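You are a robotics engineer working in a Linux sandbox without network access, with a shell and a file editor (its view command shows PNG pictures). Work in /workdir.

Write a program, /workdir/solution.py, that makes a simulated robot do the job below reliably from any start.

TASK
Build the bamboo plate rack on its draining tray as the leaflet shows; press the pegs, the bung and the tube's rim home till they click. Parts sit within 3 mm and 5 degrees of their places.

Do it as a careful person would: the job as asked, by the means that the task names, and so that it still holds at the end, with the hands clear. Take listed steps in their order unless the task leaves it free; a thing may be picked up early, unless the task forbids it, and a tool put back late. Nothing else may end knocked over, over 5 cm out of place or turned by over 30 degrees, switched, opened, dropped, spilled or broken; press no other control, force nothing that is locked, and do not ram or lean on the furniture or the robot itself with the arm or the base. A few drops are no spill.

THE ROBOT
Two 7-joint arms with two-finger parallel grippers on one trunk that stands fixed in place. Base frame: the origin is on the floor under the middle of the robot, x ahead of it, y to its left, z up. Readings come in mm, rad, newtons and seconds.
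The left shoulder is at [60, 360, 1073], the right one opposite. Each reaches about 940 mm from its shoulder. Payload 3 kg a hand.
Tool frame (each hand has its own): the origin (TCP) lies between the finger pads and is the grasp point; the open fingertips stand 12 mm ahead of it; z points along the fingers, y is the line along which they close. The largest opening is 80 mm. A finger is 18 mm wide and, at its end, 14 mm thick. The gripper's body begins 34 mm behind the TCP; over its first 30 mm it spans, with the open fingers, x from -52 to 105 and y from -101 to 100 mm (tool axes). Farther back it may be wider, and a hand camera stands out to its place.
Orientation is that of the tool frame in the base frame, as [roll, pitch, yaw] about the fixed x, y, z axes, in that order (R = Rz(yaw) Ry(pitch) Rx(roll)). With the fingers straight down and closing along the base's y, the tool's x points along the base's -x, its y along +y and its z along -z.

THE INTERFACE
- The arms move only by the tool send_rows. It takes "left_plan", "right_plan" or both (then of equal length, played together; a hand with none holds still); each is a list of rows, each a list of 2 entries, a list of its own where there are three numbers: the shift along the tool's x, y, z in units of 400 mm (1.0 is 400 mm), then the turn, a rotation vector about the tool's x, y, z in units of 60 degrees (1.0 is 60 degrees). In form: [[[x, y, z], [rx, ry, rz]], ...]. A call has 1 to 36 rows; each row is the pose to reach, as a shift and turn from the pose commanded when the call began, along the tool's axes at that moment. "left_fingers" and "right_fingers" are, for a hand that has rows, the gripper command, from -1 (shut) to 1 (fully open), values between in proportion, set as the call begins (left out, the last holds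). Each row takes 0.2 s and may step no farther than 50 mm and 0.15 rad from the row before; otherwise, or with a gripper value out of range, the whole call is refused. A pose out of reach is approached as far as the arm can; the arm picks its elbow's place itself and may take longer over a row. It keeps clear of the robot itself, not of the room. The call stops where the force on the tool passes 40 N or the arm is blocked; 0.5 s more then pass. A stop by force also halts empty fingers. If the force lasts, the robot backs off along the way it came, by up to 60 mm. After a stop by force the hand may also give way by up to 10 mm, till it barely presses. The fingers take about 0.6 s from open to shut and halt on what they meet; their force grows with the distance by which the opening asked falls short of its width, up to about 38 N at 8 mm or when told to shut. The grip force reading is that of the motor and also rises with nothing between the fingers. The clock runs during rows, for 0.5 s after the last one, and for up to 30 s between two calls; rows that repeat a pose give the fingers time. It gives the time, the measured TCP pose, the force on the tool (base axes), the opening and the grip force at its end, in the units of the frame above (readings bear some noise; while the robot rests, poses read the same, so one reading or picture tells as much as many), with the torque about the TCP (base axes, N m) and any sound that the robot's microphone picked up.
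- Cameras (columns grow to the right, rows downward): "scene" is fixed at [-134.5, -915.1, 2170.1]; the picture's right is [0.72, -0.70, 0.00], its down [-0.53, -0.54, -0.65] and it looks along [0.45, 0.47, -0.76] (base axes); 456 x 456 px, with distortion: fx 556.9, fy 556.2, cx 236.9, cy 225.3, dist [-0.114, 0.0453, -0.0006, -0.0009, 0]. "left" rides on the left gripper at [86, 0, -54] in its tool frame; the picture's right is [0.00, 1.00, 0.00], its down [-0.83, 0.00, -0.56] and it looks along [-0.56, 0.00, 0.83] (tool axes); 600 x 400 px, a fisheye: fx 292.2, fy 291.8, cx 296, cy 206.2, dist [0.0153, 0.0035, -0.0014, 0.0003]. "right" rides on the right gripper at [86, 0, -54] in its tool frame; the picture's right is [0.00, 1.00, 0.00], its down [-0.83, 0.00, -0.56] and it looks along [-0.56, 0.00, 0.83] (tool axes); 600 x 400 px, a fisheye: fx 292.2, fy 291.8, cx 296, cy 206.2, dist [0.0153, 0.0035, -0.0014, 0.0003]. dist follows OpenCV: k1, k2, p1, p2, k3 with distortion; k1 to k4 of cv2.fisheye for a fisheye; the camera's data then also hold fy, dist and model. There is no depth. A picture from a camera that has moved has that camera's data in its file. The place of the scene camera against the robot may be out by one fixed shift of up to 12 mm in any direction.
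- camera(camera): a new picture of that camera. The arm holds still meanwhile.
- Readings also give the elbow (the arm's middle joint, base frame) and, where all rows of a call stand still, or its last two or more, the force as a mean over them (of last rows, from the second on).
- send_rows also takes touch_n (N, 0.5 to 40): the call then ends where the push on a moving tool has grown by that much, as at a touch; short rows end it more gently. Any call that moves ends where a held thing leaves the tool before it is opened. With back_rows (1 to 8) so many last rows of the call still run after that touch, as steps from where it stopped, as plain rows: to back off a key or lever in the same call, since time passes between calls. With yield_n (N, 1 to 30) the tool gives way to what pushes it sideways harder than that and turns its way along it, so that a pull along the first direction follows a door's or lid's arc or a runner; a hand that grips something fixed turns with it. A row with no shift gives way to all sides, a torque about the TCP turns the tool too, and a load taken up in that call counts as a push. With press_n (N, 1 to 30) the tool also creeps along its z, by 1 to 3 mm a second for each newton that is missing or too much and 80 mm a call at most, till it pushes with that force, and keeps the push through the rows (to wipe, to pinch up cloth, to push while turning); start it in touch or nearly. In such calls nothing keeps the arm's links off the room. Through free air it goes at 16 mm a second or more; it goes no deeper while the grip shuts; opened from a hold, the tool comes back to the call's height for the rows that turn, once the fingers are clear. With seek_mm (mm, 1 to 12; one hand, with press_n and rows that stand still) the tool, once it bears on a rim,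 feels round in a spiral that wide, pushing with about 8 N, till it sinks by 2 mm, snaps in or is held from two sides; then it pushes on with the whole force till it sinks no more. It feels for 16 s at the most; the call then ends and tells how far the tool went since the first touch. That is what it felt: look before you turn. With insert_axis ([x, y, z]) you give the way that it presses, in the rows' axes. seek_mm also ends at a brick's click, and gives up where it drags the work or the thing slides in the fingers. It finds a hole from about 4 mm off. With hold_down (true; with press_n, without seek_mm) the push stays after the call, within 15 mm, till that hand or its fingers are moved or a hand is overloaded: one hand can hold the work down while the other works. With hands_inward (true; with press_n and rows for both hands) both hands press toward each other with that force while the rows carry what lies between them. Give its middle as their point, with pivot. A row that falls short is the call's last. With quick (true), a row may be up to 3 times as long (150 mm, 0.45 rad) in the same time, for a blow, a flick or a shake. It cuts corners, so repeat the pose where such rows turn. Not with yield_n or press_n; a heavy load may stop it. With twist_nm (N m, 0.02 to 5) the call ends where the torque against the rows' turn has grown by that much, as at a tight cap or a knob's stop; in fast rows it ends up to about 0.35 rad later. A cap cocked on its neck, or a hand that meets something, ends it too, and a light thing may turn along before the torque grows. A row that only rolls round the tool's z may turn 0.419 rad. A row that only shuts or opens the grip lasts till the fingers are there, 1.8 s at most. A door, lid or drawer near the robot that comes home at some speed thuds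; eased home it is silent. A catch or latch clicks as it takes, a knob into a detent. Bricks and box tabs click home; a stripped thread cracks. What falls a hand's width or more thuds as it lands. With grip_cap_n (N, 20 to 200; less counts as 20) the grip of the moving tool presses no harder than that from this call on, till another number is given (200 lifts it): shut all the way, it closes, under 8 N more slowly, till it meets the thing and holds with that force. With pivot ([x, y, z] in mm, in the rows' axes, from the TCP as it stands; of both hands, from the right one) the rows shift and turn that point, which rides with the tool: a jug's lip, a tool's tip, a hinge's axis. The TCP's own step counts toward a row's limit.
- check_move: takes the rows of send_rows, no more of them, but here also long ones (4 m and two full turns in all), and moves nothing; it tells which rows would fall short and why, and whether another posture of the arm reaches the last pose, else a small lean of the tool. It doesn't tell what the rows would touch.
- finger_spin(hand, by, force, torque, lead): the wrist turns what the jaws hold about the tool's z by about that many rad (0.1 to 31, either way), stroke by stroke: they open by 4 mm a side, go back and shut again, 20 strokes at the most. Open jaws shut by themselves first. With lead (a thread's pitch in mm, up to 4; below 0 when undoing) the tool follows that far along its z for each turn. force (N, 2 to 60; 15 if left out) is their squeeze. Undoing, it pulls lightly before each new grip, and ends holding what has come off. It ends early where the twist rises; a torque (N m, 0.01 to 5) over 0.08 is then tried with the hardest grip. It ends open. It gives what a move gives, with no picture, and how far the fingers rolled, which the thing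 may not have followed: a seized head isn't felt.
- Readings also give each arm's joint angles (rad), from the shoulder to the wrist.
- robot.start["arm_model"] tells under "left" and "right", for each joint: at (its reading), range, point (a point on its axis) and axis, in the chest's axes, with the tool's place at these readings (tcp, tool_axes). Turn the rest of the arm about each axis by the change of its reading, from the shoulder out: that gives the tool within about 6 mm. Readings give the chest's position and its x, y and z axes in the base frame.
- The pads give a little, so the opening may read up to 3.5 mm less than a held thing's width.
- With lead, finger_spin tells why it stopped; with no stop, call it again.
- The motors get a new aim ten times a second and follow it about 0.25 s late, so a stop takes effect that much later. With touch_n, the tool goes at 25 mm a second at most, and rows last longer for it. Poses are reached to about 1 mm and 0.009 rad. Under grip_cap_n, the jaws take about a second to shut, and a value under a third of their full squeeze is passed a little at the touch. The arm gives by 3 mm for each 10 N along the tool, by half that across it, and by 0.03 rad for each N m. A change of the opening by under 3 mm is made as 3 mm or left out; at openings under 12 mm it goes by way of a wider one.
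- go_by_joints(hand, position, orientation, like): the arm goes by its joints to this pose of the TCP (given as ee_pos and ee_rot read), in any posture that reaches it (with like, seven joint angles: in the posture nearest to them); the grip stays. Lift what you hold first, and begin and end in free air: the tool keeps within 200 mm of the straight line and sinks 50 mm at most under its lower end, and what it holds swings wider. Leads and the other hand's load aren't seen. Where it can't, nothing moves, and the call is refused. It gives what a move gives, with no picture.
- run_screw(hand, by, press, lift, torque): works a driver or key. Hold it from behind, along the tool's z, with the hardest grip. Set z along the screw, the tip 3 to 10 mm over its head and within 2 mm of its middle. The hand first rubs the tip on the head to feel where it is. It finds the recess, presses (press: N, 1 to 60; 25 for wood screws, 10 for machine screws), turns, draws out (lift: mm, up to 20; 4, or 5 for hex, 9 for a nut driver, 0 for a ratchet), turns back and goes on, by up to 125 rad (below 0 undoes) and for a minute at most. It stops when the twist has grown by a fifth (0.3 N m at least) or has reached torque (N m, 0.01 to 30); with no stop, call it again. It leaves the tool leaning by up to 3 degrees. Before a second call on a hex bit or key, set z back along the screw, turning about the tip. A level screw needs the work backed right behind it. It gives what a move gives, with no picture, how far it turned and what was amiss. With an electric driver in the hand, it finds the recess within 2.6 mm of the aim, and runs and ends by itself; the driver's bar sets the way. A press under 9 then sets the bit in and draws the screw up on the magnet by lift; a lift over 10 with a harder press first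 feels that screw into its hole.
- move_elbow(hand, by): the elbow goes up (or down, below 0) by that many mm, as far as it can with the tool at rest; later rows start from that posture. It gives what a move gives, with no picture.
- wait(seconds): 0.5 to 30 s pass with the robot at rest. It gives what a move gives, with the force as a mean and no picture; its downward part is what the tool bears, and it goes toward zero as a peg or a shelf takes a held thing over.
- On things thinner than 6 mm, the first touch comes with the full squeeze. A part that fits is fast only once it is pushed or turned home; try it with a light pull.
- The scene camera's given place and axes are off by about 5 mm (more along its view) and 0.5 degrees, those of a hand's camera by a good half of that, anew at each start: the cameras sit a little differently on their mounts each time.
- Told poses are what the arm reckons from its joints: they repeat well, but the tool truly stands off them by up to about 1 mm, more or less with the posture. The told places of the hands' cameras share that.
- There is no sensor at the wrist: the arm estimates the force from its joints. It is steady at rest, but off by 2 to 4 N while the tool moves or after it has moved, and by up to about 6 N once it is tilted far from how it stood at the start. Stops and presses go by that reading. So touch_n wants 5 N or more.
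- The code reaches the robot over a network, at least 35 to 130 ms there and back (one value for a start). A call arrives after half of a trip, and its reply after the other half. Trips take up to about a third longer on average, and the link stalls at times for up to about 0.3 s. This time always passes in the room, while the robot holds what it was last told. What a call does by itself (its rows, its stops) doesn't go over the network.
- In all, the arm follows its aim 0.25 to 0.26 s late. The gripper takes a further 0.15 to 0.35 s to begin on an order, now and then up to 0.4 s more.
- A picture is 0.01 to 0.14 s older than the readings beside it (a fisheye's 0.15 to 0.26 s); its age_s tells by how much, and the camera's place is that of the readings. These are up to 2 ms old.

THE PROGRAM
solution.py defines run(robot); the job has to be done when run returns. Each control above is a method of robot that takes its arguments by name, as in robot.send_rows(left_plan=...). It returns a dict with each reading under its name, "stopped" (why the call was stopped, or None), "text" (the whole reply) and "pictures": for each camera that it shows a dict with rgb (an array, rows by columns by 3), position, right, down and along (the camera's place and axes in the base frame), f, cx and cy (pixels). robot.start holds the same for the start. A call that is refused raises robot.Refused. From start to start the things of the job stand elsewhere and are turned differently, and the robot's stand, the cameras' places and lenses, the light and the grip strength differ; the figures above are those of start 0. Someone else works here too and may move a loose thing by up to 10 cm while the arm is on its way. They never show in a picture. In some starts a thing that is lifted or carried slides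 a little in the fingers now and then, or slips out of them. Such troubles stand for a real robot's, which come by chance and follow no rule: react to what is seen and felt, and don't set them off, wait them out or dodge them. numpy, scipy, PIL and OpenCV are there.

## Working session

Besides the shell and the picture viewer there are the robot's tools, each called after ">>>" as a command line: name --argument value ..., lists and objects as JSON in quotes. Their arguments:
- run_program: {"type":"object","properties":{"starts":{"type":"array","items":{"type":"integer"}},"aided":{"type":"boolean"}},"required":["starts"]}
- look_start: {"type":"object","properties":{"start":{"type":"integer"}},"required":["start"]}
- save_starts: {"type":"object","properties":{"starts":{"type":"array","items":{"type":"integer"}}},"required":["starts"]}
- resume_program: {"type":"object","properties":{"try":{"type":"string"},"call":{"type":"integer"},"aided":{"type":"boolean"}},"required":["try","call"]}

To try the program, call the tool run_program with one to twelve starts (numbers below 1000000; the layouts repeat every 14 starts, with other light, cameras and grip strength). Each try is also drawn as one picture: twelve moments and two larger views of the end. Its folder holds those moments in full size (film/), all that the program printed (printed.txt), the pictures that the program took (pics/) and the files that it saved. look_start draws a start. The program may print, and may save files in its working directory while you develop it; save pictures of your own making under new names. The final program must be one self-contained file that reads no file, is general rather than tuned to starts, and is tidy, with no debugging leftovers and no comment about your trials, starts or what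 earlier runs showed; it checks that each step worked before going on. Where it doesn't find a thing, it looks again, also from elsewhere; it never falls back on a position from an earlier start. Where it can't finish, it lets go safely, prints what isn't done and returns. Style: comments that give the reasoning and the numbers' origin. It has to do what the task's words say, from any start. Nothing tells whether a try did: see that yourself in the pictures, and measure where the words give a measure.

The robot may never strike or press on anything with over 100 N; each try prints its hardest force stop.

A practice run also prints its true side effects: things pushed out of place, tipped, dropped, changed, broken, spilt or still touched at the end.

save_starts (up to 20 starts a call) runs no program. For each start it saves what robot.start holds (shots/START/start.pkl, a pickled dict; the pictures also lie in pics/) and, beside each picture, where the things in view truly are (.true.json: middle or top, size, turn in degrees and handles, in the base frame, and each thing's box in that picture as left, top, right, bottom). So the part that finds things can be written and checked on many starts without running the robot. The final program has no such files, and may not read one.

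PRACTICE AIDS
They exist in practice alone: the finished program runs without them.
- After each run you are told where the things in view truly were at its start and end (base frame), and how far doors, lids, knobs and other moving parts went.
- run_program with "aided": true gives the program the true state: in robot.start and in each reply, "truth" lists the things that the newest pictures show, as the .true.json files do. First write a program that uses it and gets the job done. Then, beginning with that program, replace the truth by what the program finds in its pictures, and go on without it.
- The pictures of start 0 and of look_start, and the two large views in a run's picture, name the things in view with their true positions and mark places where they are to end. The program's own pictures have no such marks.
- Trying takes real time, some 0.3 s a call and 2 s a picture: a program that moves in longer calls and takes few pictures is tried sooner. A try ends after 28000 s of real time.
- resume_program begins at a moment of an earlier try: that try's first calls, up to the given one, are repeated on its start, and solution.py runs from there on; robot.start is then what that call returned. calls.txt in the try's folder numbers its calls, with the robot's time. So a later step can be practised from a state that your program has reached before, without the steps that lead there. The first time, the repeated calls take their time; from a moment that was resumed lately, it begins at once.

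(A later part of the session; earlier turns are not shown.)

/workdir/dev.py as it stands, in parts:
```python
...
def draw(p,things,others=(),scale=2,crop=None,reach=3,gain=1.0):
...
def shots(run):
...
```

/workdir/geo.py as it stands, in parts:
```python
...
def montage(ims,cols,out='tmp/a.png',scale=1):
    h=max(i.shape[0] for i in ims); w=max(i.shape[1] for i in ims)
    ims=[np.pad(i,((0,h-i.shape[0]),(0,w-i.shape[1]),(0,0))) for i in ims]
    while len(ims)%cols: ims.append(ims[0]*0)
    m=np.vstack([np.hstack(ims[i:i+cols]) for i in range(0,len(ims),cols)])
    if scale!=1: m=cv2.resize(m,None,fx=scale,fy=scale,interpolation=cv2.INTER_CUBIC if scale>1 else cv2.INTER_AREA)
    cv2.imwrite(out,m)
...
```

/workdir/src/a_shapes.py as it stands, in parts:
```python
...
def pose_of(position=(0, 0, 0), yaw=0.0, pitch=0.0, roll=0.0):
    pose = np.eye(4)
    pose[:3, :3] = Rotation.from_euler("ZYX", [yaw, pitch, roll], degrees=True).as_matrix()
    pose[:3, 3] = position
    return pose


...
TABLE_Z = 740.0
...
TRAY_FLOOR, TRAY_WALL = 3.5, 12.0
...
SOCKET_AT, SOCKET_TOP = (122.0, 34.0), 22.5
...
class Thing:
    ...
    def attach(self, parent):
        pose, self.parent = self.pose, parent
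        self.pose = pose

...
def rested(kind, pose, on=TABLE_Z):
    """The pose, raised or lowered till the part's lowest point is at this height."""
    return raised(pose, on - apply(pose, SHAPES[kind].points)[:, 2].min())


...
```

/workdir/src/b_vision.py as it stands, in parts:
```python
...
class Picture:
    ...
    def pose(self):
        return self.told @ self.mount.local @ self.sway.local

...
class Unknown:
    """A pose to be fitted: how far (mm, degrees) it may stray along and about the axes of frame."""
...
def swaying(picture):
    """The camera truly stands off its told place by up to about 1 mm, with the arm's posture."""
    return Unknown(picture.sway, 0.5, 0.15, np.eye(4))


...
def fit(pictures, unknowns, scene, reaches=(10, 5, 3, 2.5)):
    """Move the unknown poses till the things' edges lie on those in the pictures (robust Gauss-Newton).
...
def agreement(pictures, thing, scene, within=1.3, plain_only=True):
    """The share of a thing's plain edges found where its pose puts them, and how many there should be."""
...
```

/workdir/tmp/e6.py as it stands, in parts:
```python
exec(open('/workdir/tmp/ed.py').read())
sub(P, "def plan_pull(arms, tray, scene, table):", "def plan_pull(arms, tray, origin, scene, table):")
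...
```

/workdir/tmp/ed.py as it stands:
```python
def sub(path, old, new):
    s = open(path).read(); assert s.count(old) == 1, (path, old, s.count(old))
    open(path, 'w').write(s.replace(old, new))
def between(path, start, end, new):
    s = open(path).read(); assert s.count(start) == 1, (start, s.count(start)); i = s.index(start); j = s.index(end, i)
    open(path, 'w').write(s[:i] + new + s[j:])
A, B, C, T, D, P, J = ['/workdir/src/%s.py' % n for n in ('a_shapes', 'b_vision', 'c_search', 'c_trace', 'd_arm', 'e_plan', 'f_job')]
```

```bash
cd /workdir && ./st 049 | sed -E 's/ poke-?[01]\.[0-9]+//g; s/ \([0-9. ]+\)//g; s/ \| pe[LR] 1[12]\.[0-9] 1[01]\.[0-9] ~[0-9.]+ !15/ | pe~/g' | cut -c1-1300; ./lg 049_start99 200 | grep -v "view" | awk '/plan sieve/{f=1} f' | cut -c1-200 | head -60
```

```text
049_start100 buR 7.5 2.9 !24 | foL 2.6 2.8 6.9 5.2 6.2 3.5 2.6 | foL 3.5 0.0 | raL 0.8 | raL 1.6 | pe*8 | peR 11.3 11.9 11.7 12.2 12.0 11.9 11.8 11.8 4.7 !15 | pe*1 | siR 1.9 1.3 | tuR 0.7 | riR 1.8 !24
049_start101 buR 9.2 9.4 8.3 9.7 3.4 !24 | foL 6.7 0.6 | foL 0.6 | raL 0.4 | raL 0.5 | peR 12.1 -0.2 | pe*10 | siR 2.7 2.9 0.4 | tuR 0.6 | riR 1.8 !24
049_start102 pull left [-45.4  -12.16   0.  ] [-40.   -93.5   19.35] | buR 3.4 !24 | foR <foot slip> {[645.26 111.69 752. ] [-0. 0. 1.] pic77} | foR 0.2 | foL 0.6 | raL 0.4 | raL 0.3 | peR 11.7 -0.2 | pe*5 | peR 11.7 0.0 | pe*5 | siR 0.1 | tuR 0.4 | riR 1.6 !15
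049_start91 buR 8.5 2.9 !24 | foL 3.0 2.4 2.7 1.6 | foR <foot slip> {[745.87 -36.99 760.17] [ 0.07 -0.02 1. ] pic95} | foR -0.2 | raL>rest down-0.19 | raR 0.8 | raL 0.4 | peR 11.8 -0.0 | pe*3 | pe~ | pe*6 | siR -0.1 | tuR 0.8 | riR 7.0 1.9 !24
049_start92 buR 2.2 !24 | foL 0.4 | foL 2.4 0.8 | raL 0.4 | raL 0.6 | pe*1 | pe~ | peL 11.8 11.4 7.6 !15 | pe*1 | peR 12.2 11.8 11.6 11.6 5.9 !15 | pe*5 | siR <sieve is not where it was> {[ 710.61 -406.35 744.5 ] [-0. 0. 1.] pic355} | siR -0.0 | tuR 0.8 | riR 7.7 7.9 7.3 1.7 !24
049_start93 buR 2.5 !24 | foL 0.8 | foL 0.5 | raL 0.5 | raL 0.5 | pe*3 | peR 11.5 12.2 5.2 !15 | pe*1 | peR 11.7 11.7 11.7 11.6 11.8 11.7 11.5 11.7 11.6 11.7 11.9 11.8 11.8 11.8 11.6 11.8 11.7 11.7 11.6 11.5 11.5 11.7 11.7 11.5 11.5 11.5 11.3 11.4 10.0 ~-24.71 <peg does not go in> down-4.99 {[633.06 242.91 746.42] [ 1. -0. -0.] pic348} | peL>rest down-0.56 {[660.91 238.38 779.25] [ 0. -0. 1.] pic370} | pe*3 | pe~ | pe*1 | siR -0.1 | tuR 0.5 | riR 1.6 !24
049_start94 pull left [-32.   0.   0.] [-90.  -93.5  17. ] | buR 2.4 !24 | foL 0.2 | foL 0.7 | raL 0.3 | raL 0.5 | pe*1 | pe~ | pe*3 | peR 12.0 -0.2 | pe*5 | siR -0.4 | tuR 0.6 | riR 1.7 !24
049_start95 pull left [-45.4  -12.16   0.  ] [-40.   -93.5   19.98] | buR <bung is not where it was> {[ 539.67 -494.07 750. ] [-0. 0. -1.] pic54} | buR>rest down-0.15 {[ 621.25 -560.5 750.51] [ 0.8 0.6 -0. ] pic77} | buR>rest down-2.89 {[ 620.11 -559.61 750. ] [-0. -0. 1.] pic100} | buR 9.9 8.2 9.9 9.6 3.3 !24 | foR 4.0 1.6 poke6.52 ~0.52 | foL 0.6 | raL 0.9 | raL 0.9 | pe*10 | siR 0.0 | tuR 0.9 | riR 1.7 !24
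049_start96 pull left [-30.91   8.28   0.  ] [-90.  -93.5  17. ] | buL <bung is not where it was> {[ 549.65 -364.12 750. ] [ 0. -0. 1.] pic56} | buL <fingers did not close on what they should> {[ 544.48 -359.23 750.49] [ 1. -0. -0.] pic79} | buR>rest down-2.42 {[ 620. -481.76 750. ] [0. 0. 1.] pic100} | buR 2.1 !24 | foL 0.7 | foL 1.8 poke6.84 ~0.84 | raL 0.6 | raL 0.7 | pe*2 | pe~ | pe*2 | peR 12.0 -0.2 | pe*5 | siR>rest down-0.88 | siL 1.4 | tuR>rest down-0.71 | tuL 0.4 | riR>rest down-0.03 | riL 2.0 !24
049_start97 buR 8.1 2.8 !24 | foL 0.4 | foL <foot is not where it was> {[820.92 256.31 752. ] [-0. -0. 1.] pic82} | foL 3.8 0.9 | raL 0.5 | raL 0.5 | peR 12.1 -0.3 | pe~ | pe*8 | pe~ | siR 0.7 | tuR 0.5 | riR 2.0 !24
049_start98 buR <bung is not where it was> {[641.1 -78.65 750. ] [-0. -0. 1.] pic41} | buR 2.7 !24 | foL 0.7 | foL 0.6 | raL>rest down-0.05 | raR 0.2 | raL 0.5 | pe*4 | peR 12.2 11.2 11.3 10.9 ~4.58 !15 | peR 11.8 11.8 10.8 ~5.00 !15 | pe*3 | pe~ | siR -0.6 | tuR 0.7 | riR 1.9 !24
049_start99 buR 2.3 !24 | foL 0.5 | foR 1.0 | raL 0.4 | raL 0.6 | pe*4 | pe~ | peR 11.4 0.2 | pe*2 | peR <tray is not where it was> down-1.53 {[754.4 -97.23 751.25] [ 0. -0. 1.] pic316} | pe*3 | siR <sieve slip> poke-8.70 {LOST [ 758.95 -219.26 744.53] [-0. -0. 1.] pic396} {LOST [ 758.95 -219.26 744.53] [-0. -0. 1.] pic422} <sieve is nowhere to be seen> <arm fell short of its way> poke-8.40 {LOST [ 758.95 -219.26 744.53] [-0. -0. 1.] pic440} {LOST [ 758.95 -219.26 744.53] [-0. -0. 1.] pic466} <sieve is nowhere to be seen> poke-8.80 {LOST [ 758.95 -219.26 744.53] [-0. -0. 1.] pic482} {LOST [ 758.95 -219.26 744.53] [-0. -0. 1.] pic508} <sieve is nowhere to be seen> poke-8.91 {LOST [ 758.95 -219.26 744.53] [-0. -0. 1.] pic524} {LOST [ 758.95 -219.26 744.53] [-0. -0. 1.] pic550} <sieve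 is nowhere to be seen> poke-9.01 {LOST [ 758.95 -219.26 744.53] [-0. -0. 1.] pic566} {LOST [ 758.95 -219.26 744.53] [-0. -0. 1.] pic592} <sieve is nowhere to be seen> CRASH
plan sieve right 0.05 [75. 0. -0.] [76.81 0. 0. ] [0. 0. 16.] [788.89 -218.79 748. ] [-0. 0. 1.] True
 fits sieve ((1.00 49.92))
refit sieve True ([-2.33 -0.7 -0. ] [-0. 0. -0.]) pic377
gripped 52.10 ([-0.17 -0.52 -0.2 ] [0.02 0.11 0.14])
 #381 t893.5 send r n20 p[759.5 -219.2 802.1] F[0.1 0.2 -1.6] q3=0.23 gap42.2 row 20: the held thing left the tool; the commanded pose is now the measured one
SLIPPED sieve [758.95 -219.26 744.53]
TROUBLE the sieve slipped out of the fingers
pressed sieve 10 -8.70 0
 fits tray ((0.97 697.31))
refit tray True ([-0.72 0.52 0. ] [0. 0. 0.21]) pic396
 fits holder ((0.98 1233.47))
refit holder True ([-1.24 1.7 -0. ] [0. -0. -0.31]) pic396
 trace sieve 0.92 [739.22 -213.8 765.29] [0.97 -0.2 0.17]
 fits sieve ((0.02 132.65) (0.12 86.32) (0.16 88.48) (0.12 87.13) (0.13 90.66) (0.11 85.32) (0.06 92.16))
 fits sieve ((0.29 24.01) (0.13 86.04) (0.14 87.76) (0.23 33.64))
 trace sieve 0.70 [725.01 -215.04 765.33] [0.98 -0.16 0.13]
 fits sieve ((0.05 118.92) (0.12 85.89) (0.09 91.35) (0.16 92.69) (0.12 99.31) (0.13 99.82) (0.15 83.64))
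 fits sieve ((0.18 27.53) (0.10 92.20) (0.17 85.69) (0.23 33.64))
 trace sieve 0.62 [748.83 -109.6 765.31] [-0.98 -0.05 0.21]
 fits sieve ((0.08 115.58) (0.05 59.41) (0.05 57.75) (0.09 74.38) (0.09 67.18) (0.09 62.25) (0.11 55.04))
 fits sieve ((0.03 27.83) (0.03 45.41) (0.11 54.12) (0.23 33.64))
found sieve ((sieve False)) [758.95 -219.26 744.53] [-0. -0. 1.] pic396
 fits tray ((0.98 716.22))
refit tray True ([0.28 -0.02 0. ] [0. -0. 0.01]) pic422
 trace sieve 0.94 [738.82 -211.64 763.63] [-0.87 0.32 -0.37]
 fits sieve ((0.06 118.89) (0.17 87.74) (0.17 95.65) (0.17 95.66) (0.13 90.14) (0.15 92.71) (0.18 93.87))
 fits sieve ((0.21 27.66) (0.11 87.15) (0.14 85.63) (0.18 33.67))
 trace sieve 0.64 [726.97 -202.35 763.22] [-0.89 0.29 -0.37]
 fits sieve ((0.08 112.62) (0.13 86.64) (0.07 91.13) (0.10 88.01) (0.15 93.20) (0.16 97.59) (0.13 90.98))
 fits sieve ((0.18 33.83) (0.15 82.14) (0.14 87.35) (0.18 33.67))
 trace sieve 0.57 [746.07 -226.1 769.94] [-0.87 0.32 -0.38]
 fits sieve ((0.08 131.26) (0.07 103.86) (0.21 93.85) (0.23 91.73) (0.19 98.44) (0.11 97.24) (0.07 103.68))
 fits sieve ((0.15 33.07) (0.13 89.94) (0.23 85.74) (0.18 33.67))
found sieve ((sieve False)) [758.95 -219.26 744.53] [-0. -0. 1.] pic422
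TROUBLE the sieve is nowhere to be seen
 #424 t997.1 send r n20 {'fingers': -1.0} p[671.8 -331.3 954.4] F[-1.7 0.1 -0.7] q3=-0.29 gap0.0 right hand out of reach, approached as far as the arm can: row 3 (row 3: joint 5, 6 at its end (1 is at
TROUBLE the arm fell short of its way
 #425 t997.9 send r n4 p[671.3 -331.8 962.4] F[-1.8 0.9 -0.7] q3=-0.29 gap0.0 right hand out of reach, approached as far as the arm can: row 1 (row 1: joint 5, 6 at its end (1 is at the shoulder); sho
 #426 t999.2 send r n5 p[664. -410.1 973.6] F[-1.1 0.5 -1.5] q3=-0.15 gap0.0 right hand out of reach, approached as far as the arm can: row 3 (row 3: joint 5, 6 at its end (1 is at the shoulder); shor
pressed sieve 10 -8.40 0
 fits tray ((0.97 701.25))
refit tray True ([-0.3 -0.02 0. ] [0. 0. 0.02]) pic440
 fits holder ((0.98 1243.67))
refit holder True ([-0.1 0.13 -0. ] [0. -0. 0.04]) pic440
 trace sieve 0.93 [740.08 -213.35 763.3 ] [-0.93 -0.17 -0.34]
 fits sieve ((0.05 118.17) (0.13 92.49) (0.12 90.39) (0.08 91.98) (0.14 93.09) (0.14 96.78) (0.09 93.20))
 fits sieve ((0.30 30.54) (0.13 95.13) (0.15 96.31) (0.24 33.69))
 trace sieve 0.68 [724.7 -213.93 763.51] [-0.94 -0.19 -0.27]
 fits sieve ((0.09 116.36) (0.10 85.08) (0.14 90.42) (0.16 95.02) (0.10 97.88) (0.11 102.77) (0.14 86.46))
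 fits sieve ((0.24 27.61) (0.10 91.10) (0.14 90.08) (0.24 33.69))
 trace sieve 0.58 [818.65 -107.38 768.17] [0.99 -0.02 0.11]
 fits sieve ((0.01 85.87) (0.11 28.12) (0.23 52.04) (0.21 50.96) (0.26 46.40) (0.27 42.12) (0.35 40.49))
 fits sieve ((0.12 14.36) (0.34 43.89) (0.37 40.50) (0.24 33.69))
found sieve ((sieve False)) [758.95 -219.26 744.53] [-0. -0. 1.] pic440
 fits tray ((0.98 721.88))
refit tray True ([-0.18 0.27 0. ] [0. -0. -0.04]) pic466
 trace sieve 0.95 [739.79 -210.34 764.29] [-0.92 0.24 -0.31]
 fits sieve ((0.06 126.31) (0.17 91.12) (0.20 92.47) (0.19 95.81) (0.13 91.70) (0.14 93.87) (0.13 94.81))
 fits sieve ((0.32 30.09) (0.13 86.01) (0.21 96.81) (0.18 33.87))
 trace sieve 0.73 [726.84 -203.04 764.07] [0.92 -0.23 0.3 ]
```

```bash
cd /workdir && cat src/c_trace.py; cat > tmp/t_f.py <<'E'
from dev import *
run=sys.argv[1]; ns=[int(a) for a in sys.argv[2:]]
ims=[]
for p in shots(run):
    if p.number in ns and p.what=='round':
        im=np.ascontiguousarray(cv2.resize(p.rgb[60:340,130:470,::-1],None,fx=2.4,fy=2.4,interpolation=cv2.INTER_CUBIC)[::-1,::-1]); ims.append(im)
montage(ims,2)
E
./py tmp/t_f.py 049_start99 390 392 394 396
```

```text
# ----------------------------------------------------------------------------
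# Tracing a part that has fallen, however it lies. What the known things don't explain in
# several pictures outlines it in space; the edge fit then tells which way up it is.
# ----------------------------------------------------------------------------

COLOURS = {"bung": "orange", "rim": "white", "sieve": "grey"}  # all else is wood
MAY_LOOK = {"wood": (WOOD, BROWN, HOLE, ORANGE), "orange": (ORANGE,), "white": (WHITE, STEEL), "grey": (WHITE, STEEL)}
RANDOM = np.random.default_rng(0)


def evidence(picture, colour, scene, table):
    """At half size: up to 1 where a part of this colour shows, -1 where none can be; and the known things' distance."""
    masks = colour_masks(picture)
    rows, columns = np.indices(picture.rgb.shape[:2])[:, ::2, ::2]
    rays = picture.rays(np.stack([columns, rows], axis=-1).astype(float))
    distance, look = (values.reshape(rows.shape) for values in cast(picture.eye, rays.reshape(-1, 3), solids_of(scene)))
    ground = picture.eye + rays * ((TABLE_Z - picture.eye[2]) / np.minimum(rays[..., 2:], -1e-3))
    look[(look == TABLE) & (inside(table, ground) < 8)] = UNKNOWN
    explained = ndimage.binary_dilation(np.isin(MATERIAL[look], MAY_LOOK[colour] + (UNKNOWN,)), iterations=2)
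    # On its own colour, a part shows only by shading where the known surface should be even.
    depth = np.minimum(distance, 2000.0)
    even = ((ndimage.maximum_filter(look, 5) == ndimage.minimum_filter(look, 5)) & (look != UNKNOWN)
            & (ndimage.maximum_filter(np.abs(ndimage.laplace(depth)), 3) < 2))
    shading = ramp(ndimage.morphological_gradient(picture.looks[::2, ::2, 0], 3), 0.06, 0.2) * even
    share = masks[colour][::2, ::2]
    score = np.where(explained, np.maximum(share, shading) * (1 + shading), 2 * share) - 1
    return score.astype(np.float32), depth.astype(np.float32)


class Trace:
    """The evidence for a part in each cell of the space over an area, up to 150 mm high."""

    def __init__(self, pictures, kind, scene, table, area):
        self.kind, self.shape = kind, SHAPES[kind]
        limits = np.array([*area, (TABLE_Z, TABLE_Z + 150)])
        self.corner, self.cell = limits[:, 0], np.cbrt(np.prod(np.diff(limits)) / 1e6)  # a million cells
        axes = [np.arange(low + self.cell / 2, high, self.cell, dtype=np.float32) for low, high in limits]
        self.points = np.stack(np.meshgrid(*axes, indexing="ij"), axis=-1)
        total, count = np.zeros((2, *self.points.shape[:3]), np.float32)
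        for picture in pictures:
            score, depth = evidence(picture, COLOURS.get(kind, "wood"), scene, table)
            for index, points in enumerate(self.points):
                pixels = picture.project(points)
                shown = (picture.shows(pixels) & (sample(picture.masks["seen"], pixels) > 0.99)
                         & (np.linalg.norm(points - picture.eye, axis=-1) < sample(depth, pixels / 2) + 3))
                total[index] += shown * sample(score, pixels / 2)
                count[index] += shown
        self.grid = total / np.maximum(count, 3)
        body = RANDOM.uniform(self.shape.low, self.shape.high, (4000, 3))
        depth = distance_to(Thing(kind, np.eye(4)), body)
        self.body = body[(-3 < depth) & (depth < -0.5)][:200] - self.shape.middle

    def scores(self, middles, turns):
        points = self.body @ turns.as_matrix().transpose(0, 2, 1) + middles[:, None]
        cells = np.floor((points - self.corner) / self.cell).astype(int) + 1
        cells = np.clip(cells, 0, np.add(self.grid.shape, 1))
        return np.pad(self.grid, 1, constant_values=-1)[tuple(cells.transpose(2, 0, 1))].mean(axis=1)

    def take_best(self, count=3000):
        """The best score and pose, by breeding from the best of many; that place is then struck out."""
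        blurred = ndimage.uniform_filter(np.maximum(self.grid, 0) ** 3, max(2, int(8 / self.cell))).ravel().clip(1e-9)
        middles = self.points.reshape(-1, 3)[RANDOM.choice(blurred.size, count, p=blurred / blurred.sum(dtype=float))]
        # Most things come to rest standing or lying, a few leaning.
        leans = RANDOM.choice([0, 30], count, p=[0.7, 0.3]) * RANDOM.normal(size=count)
        pitches = RANDOM.choice([0, 90], count) + leans
        turns = Rotation.from_euler("ZY", np.c_[RANDOM.uniform(0, 360, count), pitches], degrees=True)
        scores = self.scores(middles, turns)
        for spread in np.geomspace(0.3 * self.shape.radius + 2, 1.0, 12):
            best = np.argsort(-scores)[:count // 15]
            parents = np.resize(best, count)
            sizes = spread * RANDOM.random((count, 1)) * (np.arange(count) >= len(best))[:, None]
            middles = middles[parents] + sizes * RANDOM.normal(size=(count, 3))
            turns = Rotation.from_rotvec(sizes / self.shape.radius * RANDOM.normal(size=(count, 3))) * turns[parents]
            scores = self.scores(middles, turns)
        best = scores.argmax()
        pose = from_twist(np.r_[middles[best], turns[best].as_rotvec()]) @ pose_of(-self.shape.middle)
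        near = np.linalg.norm(self.points - middles[best], axis=-1) < self.shape.radius + 5
        apart = distance_to(Thing(self.kind, pose), self.points[near]) >= 5
        self.grid[near] = np.minimum(self.grid[near], apart)
        return scores[best], pose


def ends_of(kind):
    """The turns that put either end up, for parts whose edges tell one end from the other."""
    return (0,) if kind in ("tube", "sieve") else (0, 180)


def end_over_end(kind, angle=180):
    return turned(np.eye(4), pose_of(pitch=angle), SHAPES[kind].middle)


def vote_on_top(picture, sieve, scene):
    """Above 0 if a picture bears out which of the sieve's faces is its top, the one in which holes show."""
    facing = unit(picture.eye - sieve.middle) @ sieve.pose[:3, 2]
    points = apply(sieve.pose, np.insert(flat_grid(14, 14), 2, SIEVE_HEIGHT * (facing > 0), axis=1))
    pixels, others = picture.project(points), [picture.hand] + [thing for thing in scene if thing is not sieve]
    behind = cast(picture.eye, picture.rays(pixels), solids_of(others))[0]
    shown = picture.shows(pixels) & (behind > np.linalg.norm(points - picture.eye, axis=1))
    if not shown.any():
        return 0.0
    # The holes make the brightness flicker by 5 to 12 per cent; on the underside the grain makes it less than 1.
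    bright = picture.looks[..., 0]
    flicker = np.median(np.abs(sample(bright - cv2.GaussianBlur(bright, (0, 0), 2.5), [pixels[shown]])))
    return facing ** 3 * shown.mean() * np.log(flicker / 0.025 + 0.1)


def seems_upended(pictures, part, scene, before):
    """Whether a part whose edges are alike at both ends has been fitted the wrong way round."""
    if part.kind == "tube":  # nothing shows it; but a tube that tips over or rolls leaves its lower end nearest
        return part.pose[:3, 2] @ (part.middle - before[:3, 3]) < 0
    return part.kind == "sieve" and sum(vote_on_top(picture, part, scene) for picture in pictures) < 0


def alike_poses(kind, pose):
    """The poses that fill much the same space: a bar's rolls, either end up, and the turns of the rim's bar."""
    shape = SHAPES[kind]
    axis, middle = pose[:3, :3] @ AXES[kind], apply(pose, shape.middle)
    axis *= np.copysign(1, axis[2])
    heading, slope = np.degrees(np.arctan2(axis[1], axis[0])), np.degrees(np.arcsin(min(axis[2], 1)))
    if kind in BARS:
        turns = [pose_of(pitch=-slope, roll=roll) for roll in range(0, 360, 30)]
    else:
        turns = [pose_of(pitch=90 - slope + flip) @ pose_of(yaw=yaw)
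                 for flip in ends_of(kind) for yaw in (range(0, 180, 30) if kind == "rim" else (0,))]
    poses = [pose_of(middle, heading) @ turn @ pose_of(-shape.middle) for turn in turns]
    if kind == "sieve":  # views from above hardly tell how a disc leans; on the tray's wall it is by some 20 degrees
        poses += [rested(kind, pose_of(middle, yaw, 20) @ pose_of(-shape.middle)) for yaw in range(0, 360, 60)]
    return poses


def squared(thing):
    """The thing's pose, turned the least way to stand or lie level."""
    up = thing.pose[2, :3]
    sides = np.vstack([np.eye(3), -np.eye(3)] if thing.kind in BARS else [UP, -UP, unit(up * [1, 1, 0])])
    side = thing.pose[:3, :3] @ sides[(sides @ up).argmax()]
    turn = Rotation.align_vectors([UP], [side])[0].as_rotvec()
    return turned(thing.pose, from_twist(np.r_[0, 0, 0, turn]), thing.middle)


def locate(pictures, part, scene, table, centre):
    """Move a part to where the pictures show it within 180 mm of centre; tells whether they do."""
    def free():
        return [Unknown(part, 4.0, 8.0, pose_of(part.middle))] + [swaying(picture) for picture in pictures]

    def level():
        return [lying_flat(part, 4.0, 8.0)] + [swaying(picture) for picture in pictures]

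    others, before = [thing for thing in scene if part not in thing.lineage()], part.pose
    trace = Trace(pictures, part.kind, others, table, centre[:2, None] + np.array(both(180.0)))
    for _ in range(3):
        score, pose = trace.take_best()
        note("   trace", part.kind, score, apply(pose, part.shape.middle), pose[:3, :3] @ AXES[part.kind])
        if score < 0.05:
            break
        guesses = [Guess(alike, free, (9, 5, 3), 0) for alike in alike_poses(part.kind, pose)]
        best_fit(pictures, part, scene, guesses, plain_only=False)
        # Where it fits as well lying level on the table or the tray's floor, that gives its height better.
        ends = [squared(part) @ end_over_end(part.kind, flip) for flip in ends_of(part.kind)]
        guesses = [Guess(rested(part.kind, end, TABLE_Z + floor), level, (4, 3), 0)
                   for end in ends for floor in (0, TRAY_FLOOR)]
        guesses += [Guess(part.pose, free, (3,), 0.06), Guess(before, level, (4, 3), -0.02)]
        if best_fit(pictures, part, scene, guesses, plain_only=False) > 0.45:
            if seems_upended(pictures, part, scene, before):
                part.pose = part.pose @ end_over_end(part.kind)
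            note("   votes", [vote_on_top(picture, part, scene) for picture in pictures if part.kind == "sieve"])
            return True
    part.pose = before
    return False[ WARN:0@2.501] global loadsave.cpp:1063 imwrite_ Unsupported depth image for selected encoder is fallbacked to CV_8U.
```

View /workdir/tmp/a.png

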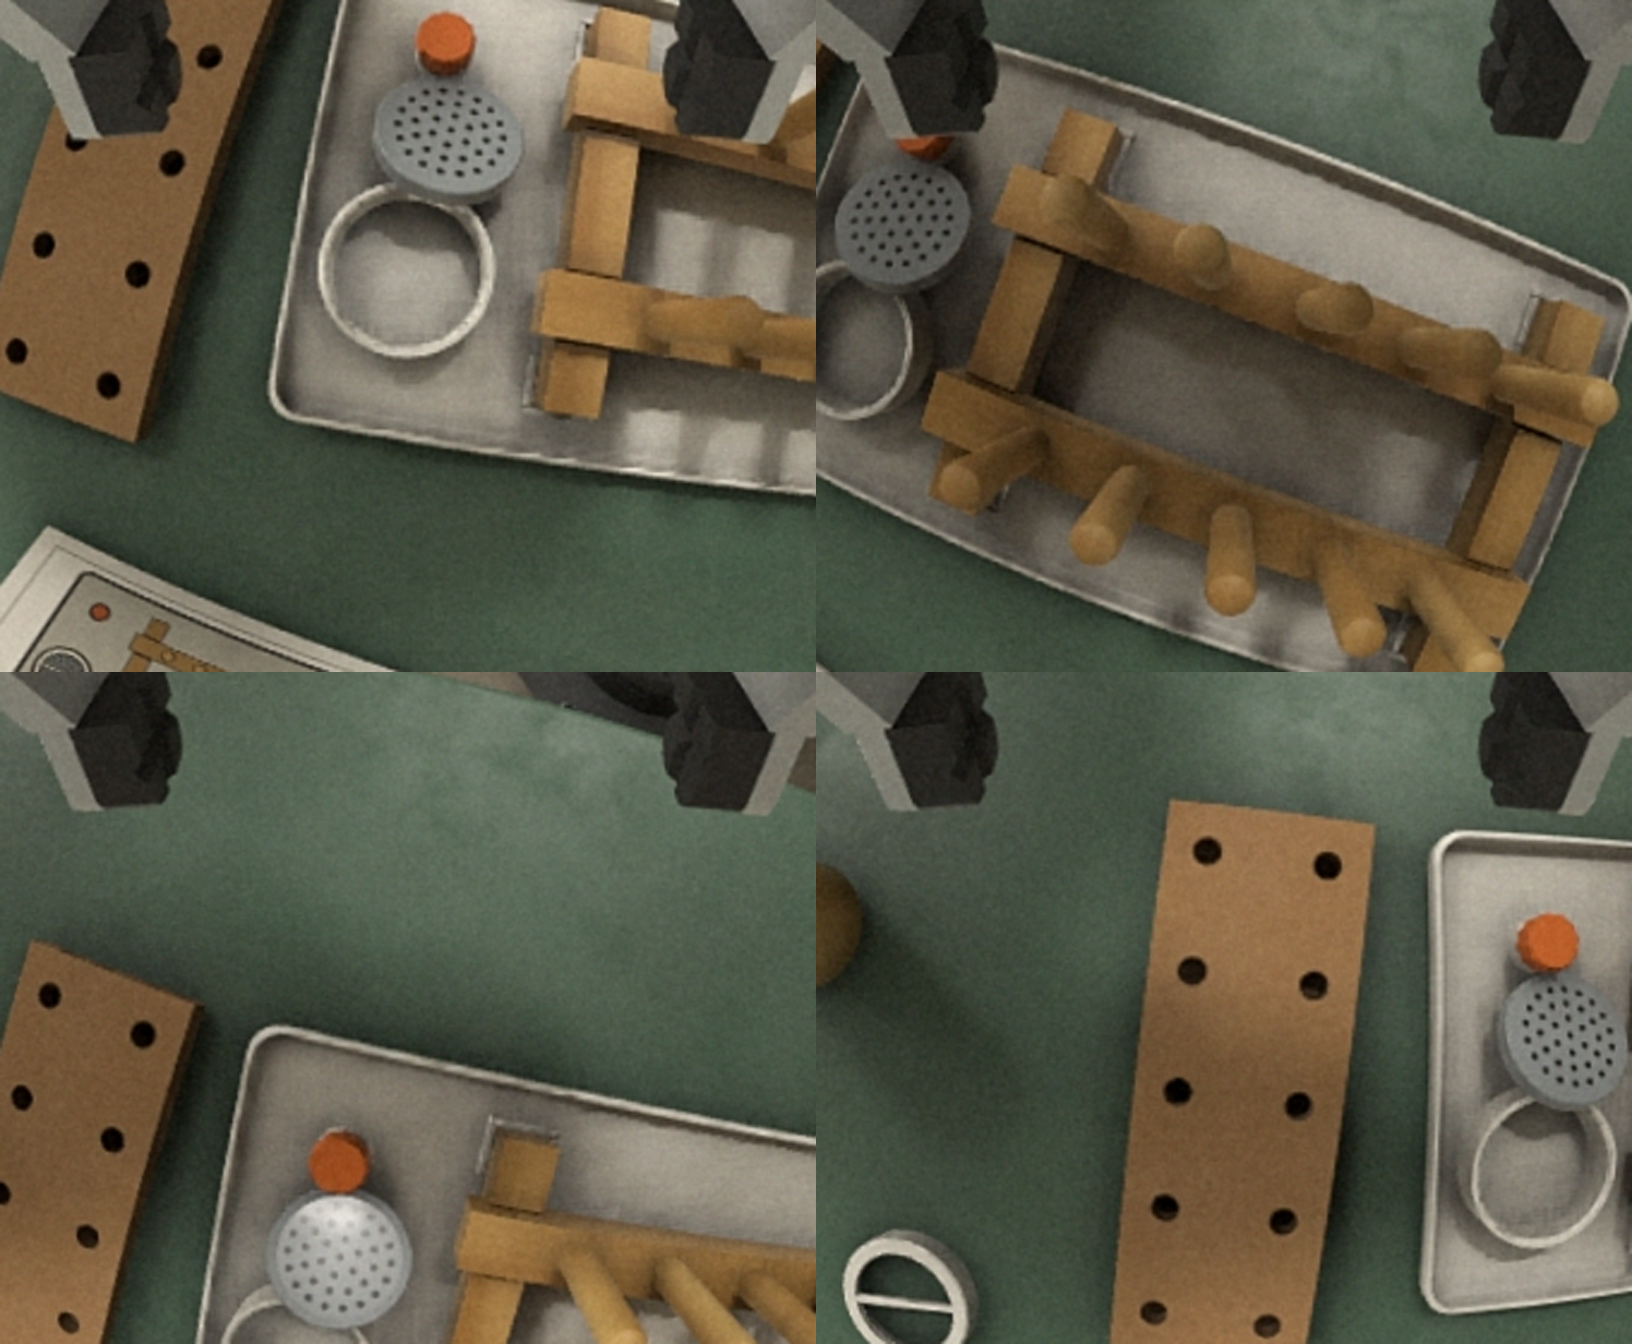

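```bash
cd /workdir && cat tmp/t_loc.py; cat > tmp/e1.py <<'E'
exec(open('tmp/ed.py').read())
sub(T,'''    if kind == "sieve":  # views from above hardly tell how a disc leans; on the tray's wall it is by some 20 degrees
        poses += [rested(kind, pose_of(middle, yaw, 20) @ pose_of(-shape.middle)) for yaw in range(0, 360, 60)]
''','''    # Views from above hardly tell how a disc leans: by 20 degrees on the tray's wall, by 25 on the socket, or not.
    if kind == "sieve":
        poses += [rested(kind, pose_of(middle, yaw, lean) @ pose_of(-shape.middle), TABLE_Z + floor)
                  for yaw in range(0, 360, 45) for lean, floor in ((20, 0), (25, TRAY_FLOOR))]
        poses += [rested(kind, pose_of(middle), TABLE_Z + floor) for floor in (TRAY_FLOOR, SOCKET_TOP)]
''')
E
python3 tmp/e1.py; ./py tmp/t_loc.py 049_start99:396:sieve 049_start99:422:sieve 049_start99:440:sieve 2>&1 | cut -c1-330
```

```text
from dev import *
import time,re
def case(run,n,kind,verbose=True):
    S=shots(run); ps=[p for p in S if n-7<=p.number<=n and p.what=='round']; last=[p for p in S if p.number==n and p.what=='found'][0]
    scene=last.scene; before=ps[0].scene
    idx=[i for i,t in enumerate(scene) if t.kind==kind]; i=max(idx,key=lambda i:np.linalg.norm(scene[i].pose-before[i].pose))
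    part=scene[i]; logged=part.middle,part.pose[2,:3].copy(); part.attach(None); part.pose=before[i].pose
    VERBOSE[0]=verbose; t=time.time(); ok=locate(ps,part,scene,table_of(run),part.middle)
    print(run,n,kind,ok,part.middle,part.pose[2,:3],'logged',*logged,'%.0fs'%(time.time()-t),flush=True); return ps,part,scene
if __name__=='__main__':
    for a in sys.argv[1:]:
        run,n,kind=a.split(':'); case(run,int(n),kind)
   trace sieve 0.92 [ 739.22 -213.8   765.29] [ 0.97 -0.2   0.17]
   fits sieve ((0.02 132.65) (0.12 86.32) (0.12 97.35) (0.12 90.15) (0.06 102.61) (0.10 84.20) (0.10 102.01) (0.10 91.30) (0.06 110.55) (0.13 90.66) (0.12 108.12) (0.10 92.41) (0.13 108.62) (0.09 90.59) (0.09 98.48) (0.07 93.86) (0.06 109.02) (0.13 61.12) (0.11 119.68))
   fits sieve ((0.30 25.34) (0.11 86.34) (0.14 62.87) (0.23 33.64))
   trace sieve 0.70 [ 725.01 -215.04  765.33] [ 0.98 -0.16  0.13]
   fits sieve ((0.05 118.92) (0.12 85.89) (0.10 103.08) (0.11 92.68) (0.11 105.07) (0.16 88.75) (0.12 99.55) (0.15 94.83) (0.14 106.35) (0.12 99.31) (0.13 100.45) (0.13 101.86) (0.12 108.20) (0.18 90.10) (0.17 92.94) (0.16 88.20) (0.13 96.73) (0.09 91.17) (0.14 104.83))
   fits sieve ((0.18 27.53) (0.10 91.83) (0.16 89.73) (0.23 33.64))
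   trace sieve 0.62 [ 748.83 -109.6   765.31] [-0.98 -0.05  0.21]
   fits sieve ((0.08 115.58) (0.05 59.41) (0.06 68.57) (0.05 68.41) (0.12 72.73) (0.10 72.02) (0.12 85.66) (0.07 69.60) (0.14 88.93) (0.09 67.18) (0.13 93.50) (0.08 67.65) (0.16 85.00) (0.12 61.70) (0.16 79.89) (0.03 50.47) (0.14 61.84) (0.02 31.90) (0.12 92.67))
   fits sieve ((0.02 29.49) (0.03 43.94) (0.03 34.15) (0.23 33.64))
049_start99 396 sieve False [ 758.95 -219.26  744.53] [-0. -0.  1.] logged [ 758.95 -219.26  744.53] [-0. -0.  1.] 6s
   trace sieve 0.94 [ 739.53 -211.41  763.98] [-0.9   0.22 -0.37]
   fits sieve ((0.06 124.31) (0.19 90.60) (0.13 101.04) (0.15 99.02) (0.14 105.75) (0.15 94.97) (0.10 103.29) (0.14 92.71) (0.18 111.71) (0.13 92.87) (0.16 107.55) (0.10 90.82) (0.13 115.21) (0.18 93.55) (0.18 100.54) (0.15 97.52) (0.11 105.97) (0.13 35.64) (0.18 116.71))
   fits sieve ((0.25 29.38) (0.11 87.34) (0.16 34.70) (0.18 33.67))
   trace sieve 0.67 [ 725.85 -208.69  762.83] [ 0.91 -0.15  0.38]
   fits sieve ((0.10 115.33) (0.10 86.98) (0.11 113.21) (0.11 88.34) (0.10 112.94) (0.16 83.80) (0.11 102.41) (0.13 93.36) (0.12 102.90) (0.10 90.84) (0.16 98.27) (0.12 94.78) (0.14 107.02) (0.12 93.55) (0.14 100.92) (0.14 89.34) (0.13 107.29) (0.13 86.05) (0.14 124.14))
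   fits sieve ((0.24 29.78) (0.13 86.76) (0.17 82.61) (0.18 33.67))
   trace sieve 0.56 [ 747.6  -110.3   765.73] [ 0.98  0.17 -0.09]
   fits sieve ((0.13 122.68) (0.02 61.28) (0.05 63.07) (0.04 58.61) (0.06 73.14) (0.10 67.76) (0.10 75.02) (0.08 72.91) (0.06 80.90) (0.08 80.13) (0.09 77.63) (0.08 72.37) (0.07 77.86) (0.09 56.83) (0.11 73.97) (0.02 49.64) (0.04 57.42) (0.03 49.47) (0.11 97.67))
   fits sieve ((0.02 28.11) (0.02 47.59) (0.09 57.61) (0.18 33.67))
049_start99 422 sieve False [ 758.95 -219.26  744.53] [-0. -0.  1.] logged [ 758.95 -219.26  744.53] [-0. -0.  1.] 6s
   trace sieve 0.93 [ 740.05 -209.76  765.33] [ 0.95 -0.03  0.3 ]
   fits sieve ((0.05 122.56) (0.07 92.18) (0.10 108.15) (0.08 94.57) (0.10 104.44) (0.14 93.40) (0.12 101.28) (0.15 95.39) (0.12 114.94) (0.14 94.02) (0.16 111.24) (0.11 96.50) (0.13 115.85) (0.16 92.13) (0.18 106.22) (0.13 91.85) (0.11 110.41) (0.24 34.14) (0.10 124.33))
   fits sieve ((0.37 29.29) (0.11 90.53) (0.28 30.03) (0.24 33.69))
   trace sieve 0.69 [ 725.26 -211.47  764.27] [-0.95  0.06 -0.29]
   fits sieve ((0.08 112.01) (0.10 83.63) (0.11 103.24) (0.12 89.62) (0.09 109.20) (0.16 85.41) (0.13 96.86) (0.12 93.84) (0.12 106.15) (0.12 94.46) (0.17 102.59) (0.17 103.22) (0.10 106.26) (0.15 92.94) (0.14 95.47) (0.09 89.37) (0.13 100.76) (0.13 88.94) (0.14 117.05))
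   fits sieve ((0.18 27.86) (0.13 89.74) (0.15 84.84) (0.24 33.69))
   trace sieve 0.60 [ 818.08 -104.5   766.6 ] [ 0.98 -0.14  0.15]
   fits sieve ((0.16 72.29) (0.02 32.74) (0.05 47.64) (0.07 43.14) (0.16 58.04) (0.16 57.99) (0.18 58.71) (0.21 50.98) (0.17 62.27) (0.25 49.55) (0.21 60.78) (0.23 46.14) (0.20 57.90) (0.26 37.64) (0.26 40.18) (0.25 37.33) (0.28 45.09) (0.11 26.49) (0.21 55.18))
   fits sieve ((0.06 16.13) (0.08 37.56) (0.26 37.26) (0.24 33.69))
049_start99 440 sieve False [ 758.95 -219.26  744.53] [-0. -0.  1.] logged [ 758.95 -219.26  744.53] [-0. -0.  1.] 5s
```

```bash
cd /workdir && sed -n 95,200p src/b_vision.py; sed -n 268,290p src/b_vision.py; cat > tmp/t_g.py <<'E'
from dev import *
S=shots('049_start99'); n=396; ps=[p for p in S if n-7<=p.number<=n and p.what=='round']; scene=[p for p in S if p.number==n and p.what=='found'][0].scene
part=[t for t in scene if t.kind=='sieve'][0]; part.attach(None)
part.pose=pose_of((741,-214,759),180,25)@pose_of(-part.shape.middle); print(part.pose[:3,2],agreement(ps,part,scene,plain_only=False))
fit(ps,[Unknown(part,4.0,8.0,pose_of(part.middle))]+[swaying(p) for p in ps],scene,(9,5,3)); print(part.middle,part.pose[:3,2],agreement(ps,part,scene,plain_only=False),agreement(ps,part,scene))
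montage([cv2.resize(draw(p,[part],scene,scale=6,crop=90),(600,600)) for p in ps],4)
E
./py tmp/t_g.py
```

```text
def in_line(eye, first, second):
    """Whether the balls round two things overlap as seen from eye."""
    offsets = [thing.middle - eye for thing in (first, second)]
    sizes = [thing.shape.radius / np.linalg.norm(offset) for thing, offset in zip((first, second), offsets)]
    between = np.arccos(np.clip(unit(offsets[0]) @ unit(offsets[1]), -1, 1))
    return max(sizes) >= 1 or between < np.arcsin(sizes).sum() + 0.02


def expected_edges(picture, thing, scene):
    """The thing's edge points that the picture should show, and the change of look across each."""
    eye = picture.eye
    points, tangents = thing.shape.edges_from(apply(inverse(thing.pose), eye))
    world = apply(thing.pose, points)
    pixels = picture.project(world)
    along = picture.project(world + 0.1 * tangents @ thing.pose[:3, :3].T) - pixels
    length = np.linalg.norm(along, axis=1) / 0.1 * thing.shape.step  # pixels that a point stands for
    keep = picture.shows(pixels) & (length > 0.4)
    points, tangents, world, pixels, length = (a[keep] for a in (points, tangents, world, pixels, length))
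    normals = unit(along[keep])[:, ::-1] * [1, -1]
    # An edge is usable where the same two surfaces lie 0.5 and 2.5 px to either side of it.
    offsets = np.array([0, -2.5, -0.5, 0.5, 2.5])
    rays = picture.rays(pixels[:, None] + offsets[:, None] * normals[:, None])
    others = [other for other in scene if other is not thing and in_line(eye, thing, other)]
    distance, look = cast(eye, rays.reshape(-1, 3), solids_of([thing, picture.hand] + others))
    distance, look = distance.reshape(-1, 5), look.reshape(-1, 5)
    depth = np.linalg.norm(world - eye, axis=1)
    material = MATERIAL[look]
    crease = material[:, 2] == material[:, 3]
    same = np.where(crease[:, None], look, material)
    keep = ((distance[:, 0] > depth - 0.3) & (same[:, 1] == same[:, 2]) & (same[:, 3] == same[:, 4])
            & (same[:, 2] != same[:, 3]) & (look != UNKNOWN).all(axis=1))
    edges = dict(points=points, tangents=tangents, pixels=pixels, normals=normals,
                 change=LOOKS[look[:, 3]] - LOOKS[look[:, 2]], weight=np.minimum(length, 4.0) / 4.0,
                 on_green=(look[:, 2:4] == TABLE).any(axis=1))
    # Edges between like colours may vanish in side light, so they count less.
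    edges["plain"] = ~crease & (np.linalg.norm(edges["change"] * LOOK_WEIGHTS, axis=1) > 0.2)
    edges["weight"] *= np.where(edges["plain"], 1.0, 0.3)
    return {name: values[keep] for name, values in edges.items()}


def find_edges(picture, edges, reach):
    """Search up to reach pixels across each expected edge; adds its offset and whether it was found."""
    pixels, normals = edges["pixels"], edges["normals"]
    if not len(pixels):
        return dict(edges, offset=np.zeros(0), found=np.zeros(0, bool))
    along = normals[:, ::-1] * [1, -1]

    def profile(image, offsets):
        line = pixels[:, None] + offsets[..., None] * normals[:, None]
        return sum(sample(image, line + shift * along[:, None]) for shift in (-1.3, 0, 1.3)) / 3

    # The best match to the expected change, as a share of it, nearer places slightly preferred.
    offsets = np.arange(-reach - 2, reach + 2.01, 0.5)
    looks = profile(picture.looks, offsets)
    steps = (looks[:, 8:] + looks[:, 7:-1] - looks[:, 1:-7] - looks[:, :-8]) / 2
    matched = steps * (edges["change"] * LOOK_WEIGHTS)[:, None]
    expected = (edges["change"] ** 2 * LOOK_WEIGHTS)[:, None]
    rise = matched.sum(axis=2) / expected.sum(axis=2)
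    hue = matched[..., 1:].sum(axis=2) / (expected[..., 1:].sum(axis=2) + 1e-9)
    # Where hue alone tells, shadows don't count; and no shadow on white can pass for the table's green.
    rise = np.where(edges["on_green"][:, None], np.minimum(2 * hue, (hue + rise) / 2), rise)
    rise = np.where(np.linalg.norm(edges["change"][:, None, 1:], axis=2) > 0.35, hue, rise)
    offsets = offsets[4:-4]
    peak = np.zeros(rise.shape, bool)
    peak[:, 1:-1] = (rise[:, 1:-1] >= rise[:, 2:]) & (rise[:, 1:-1] > rise[:, :-2])
    merit = np.where(peak & (rise > 0.28), np.minimum(rise, 1.0) * (1 - 0.5 * (offsets / reach) ** 2), 0)
    offset, found = offsets[merit.argmax(axis=1)], merit.max(axis=1) > 0
    # The lens blurs plain RGB values, so the edge lies where they are half way between its two sides.
    window, rough = np.linspace(-2.2, 2.2, 9), offset
    for _ in range(3):
        colours = profile(picture.rgb, offset[:, None] + window)
        step = colours[:, -1] - colours[:, 0]
        share = np.einsum("nsk,nk->ns", colours - colours[:, :1], step) / (np.sum(step * step, axis=1)[:, None] + 1e-6)
        share = np.clip(share, 0, 1)
        offset = offset + 4.4 * (0.5 - (share[:, 1:] + share[:, :-1]).mean(axis=1) / 2)
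    found &= (np.abs(offset - rough) < 1.8) & picture.shows(pixels + offset[:, None] * normals)
    return dict(edges, offset=offset, found=found)


class Unknown:
    """A pose to be fitted: how far (mm, degrees) it may stray along and about the axes of frame."""

    def __init__(self, owner, shifts, turns, frame):
        self.owner, self.start = owner, owner.local.copy()
        self.frame = inverse(owner.base) @ frame
        self.sigma = np.r_[np.broadcast_to(shifts, 3), np.radians(np.broadcast_to(turns, 3))]
        self.twist = np.zeros(6)

    def move(self, step):
        self.twist += step
        self.owner.local = self.frame @ from_twist(self.twist) @ inverse(self.frame) @ self.start

    def undo(self):
        self.move(-self.twist)

    def slopes(self, points, normals, base):
        """How the points' heights along their normals change with each of the six motions."""
        frame = base @ self.frame
        origin = apply(frame, self.twist[:3])
        return np.c_[normals @ frame[:3, :3], np.cross(points - origin, normals) @ frame[:3, :3]]


def lying_flat(thing, shift=20.0, turn=10.0, height=0.01, lean=0.01):
    """A thing that rests on something level: free to slide and to turn about the vertical."""
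    return Unknown(thing, (shift, shift, height), (lean, lean, turn), pose_of(thing.middle))
        edges = find_edges(picture, expected_edges(picture, thing, scene), within + 1.5)
        weight = edges["weight"] * (edges["plain"] | (not plain_only))
        hits += np.sum(weight * (edges["found"] & (np.abs(edges["offset"]) < within)))
        total += np.sum(weight)
    return hits / max(total, 1e-6), total


def doubt(picture, unknown, scene, point):
    """How unsure (mm) a fit to this picture would leave the level place of a point that rides on an unknown."""
    owner, matrix = unknown.owner, np.diag(unknown.sigma ** -2.0)
    for thing in (thing for thing in scene if owner in thing.lineage()):
        edges = expected_edges(picture, thing, scene)
        points = apply(thing.pose, edges["points"])
        normals = edge_planes(picture, points, points - picture.eye, edges["tangents"] @ thing.pose[:3, :3].T)
        slopes = unknown.slopes(points, normals, owner.base)
        matrix += slopes.T @ (slopes * (SHARED * edges["weight"] * edges["plain"])[:, None])
    level = unknown.slopes(np.array([point, point]), np.eye(3)[:2], owner.base)
    return np.sqrt(np.trace(level @ np.linalg.solve(matrix, level.T)))


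# A start for a fit: the thing's pose, what makes its unknowns, the reaches, and how much better it must turn out.
Guess = namedtuple("Guess", "pose unknowns reaches handicap")

[-0.42  0.    0.91] (np.float64(0.10820530655924568), np.float64(105.76171788689813))
[ 745.03 -217.5   757.9 ] [-0.4  -0.01  0.92] (np.float64(0.13317414886563586), np.float64(104.52798980617688)) (np.float64(0.04675886368156519), np.float64(55.935414421737505))
```

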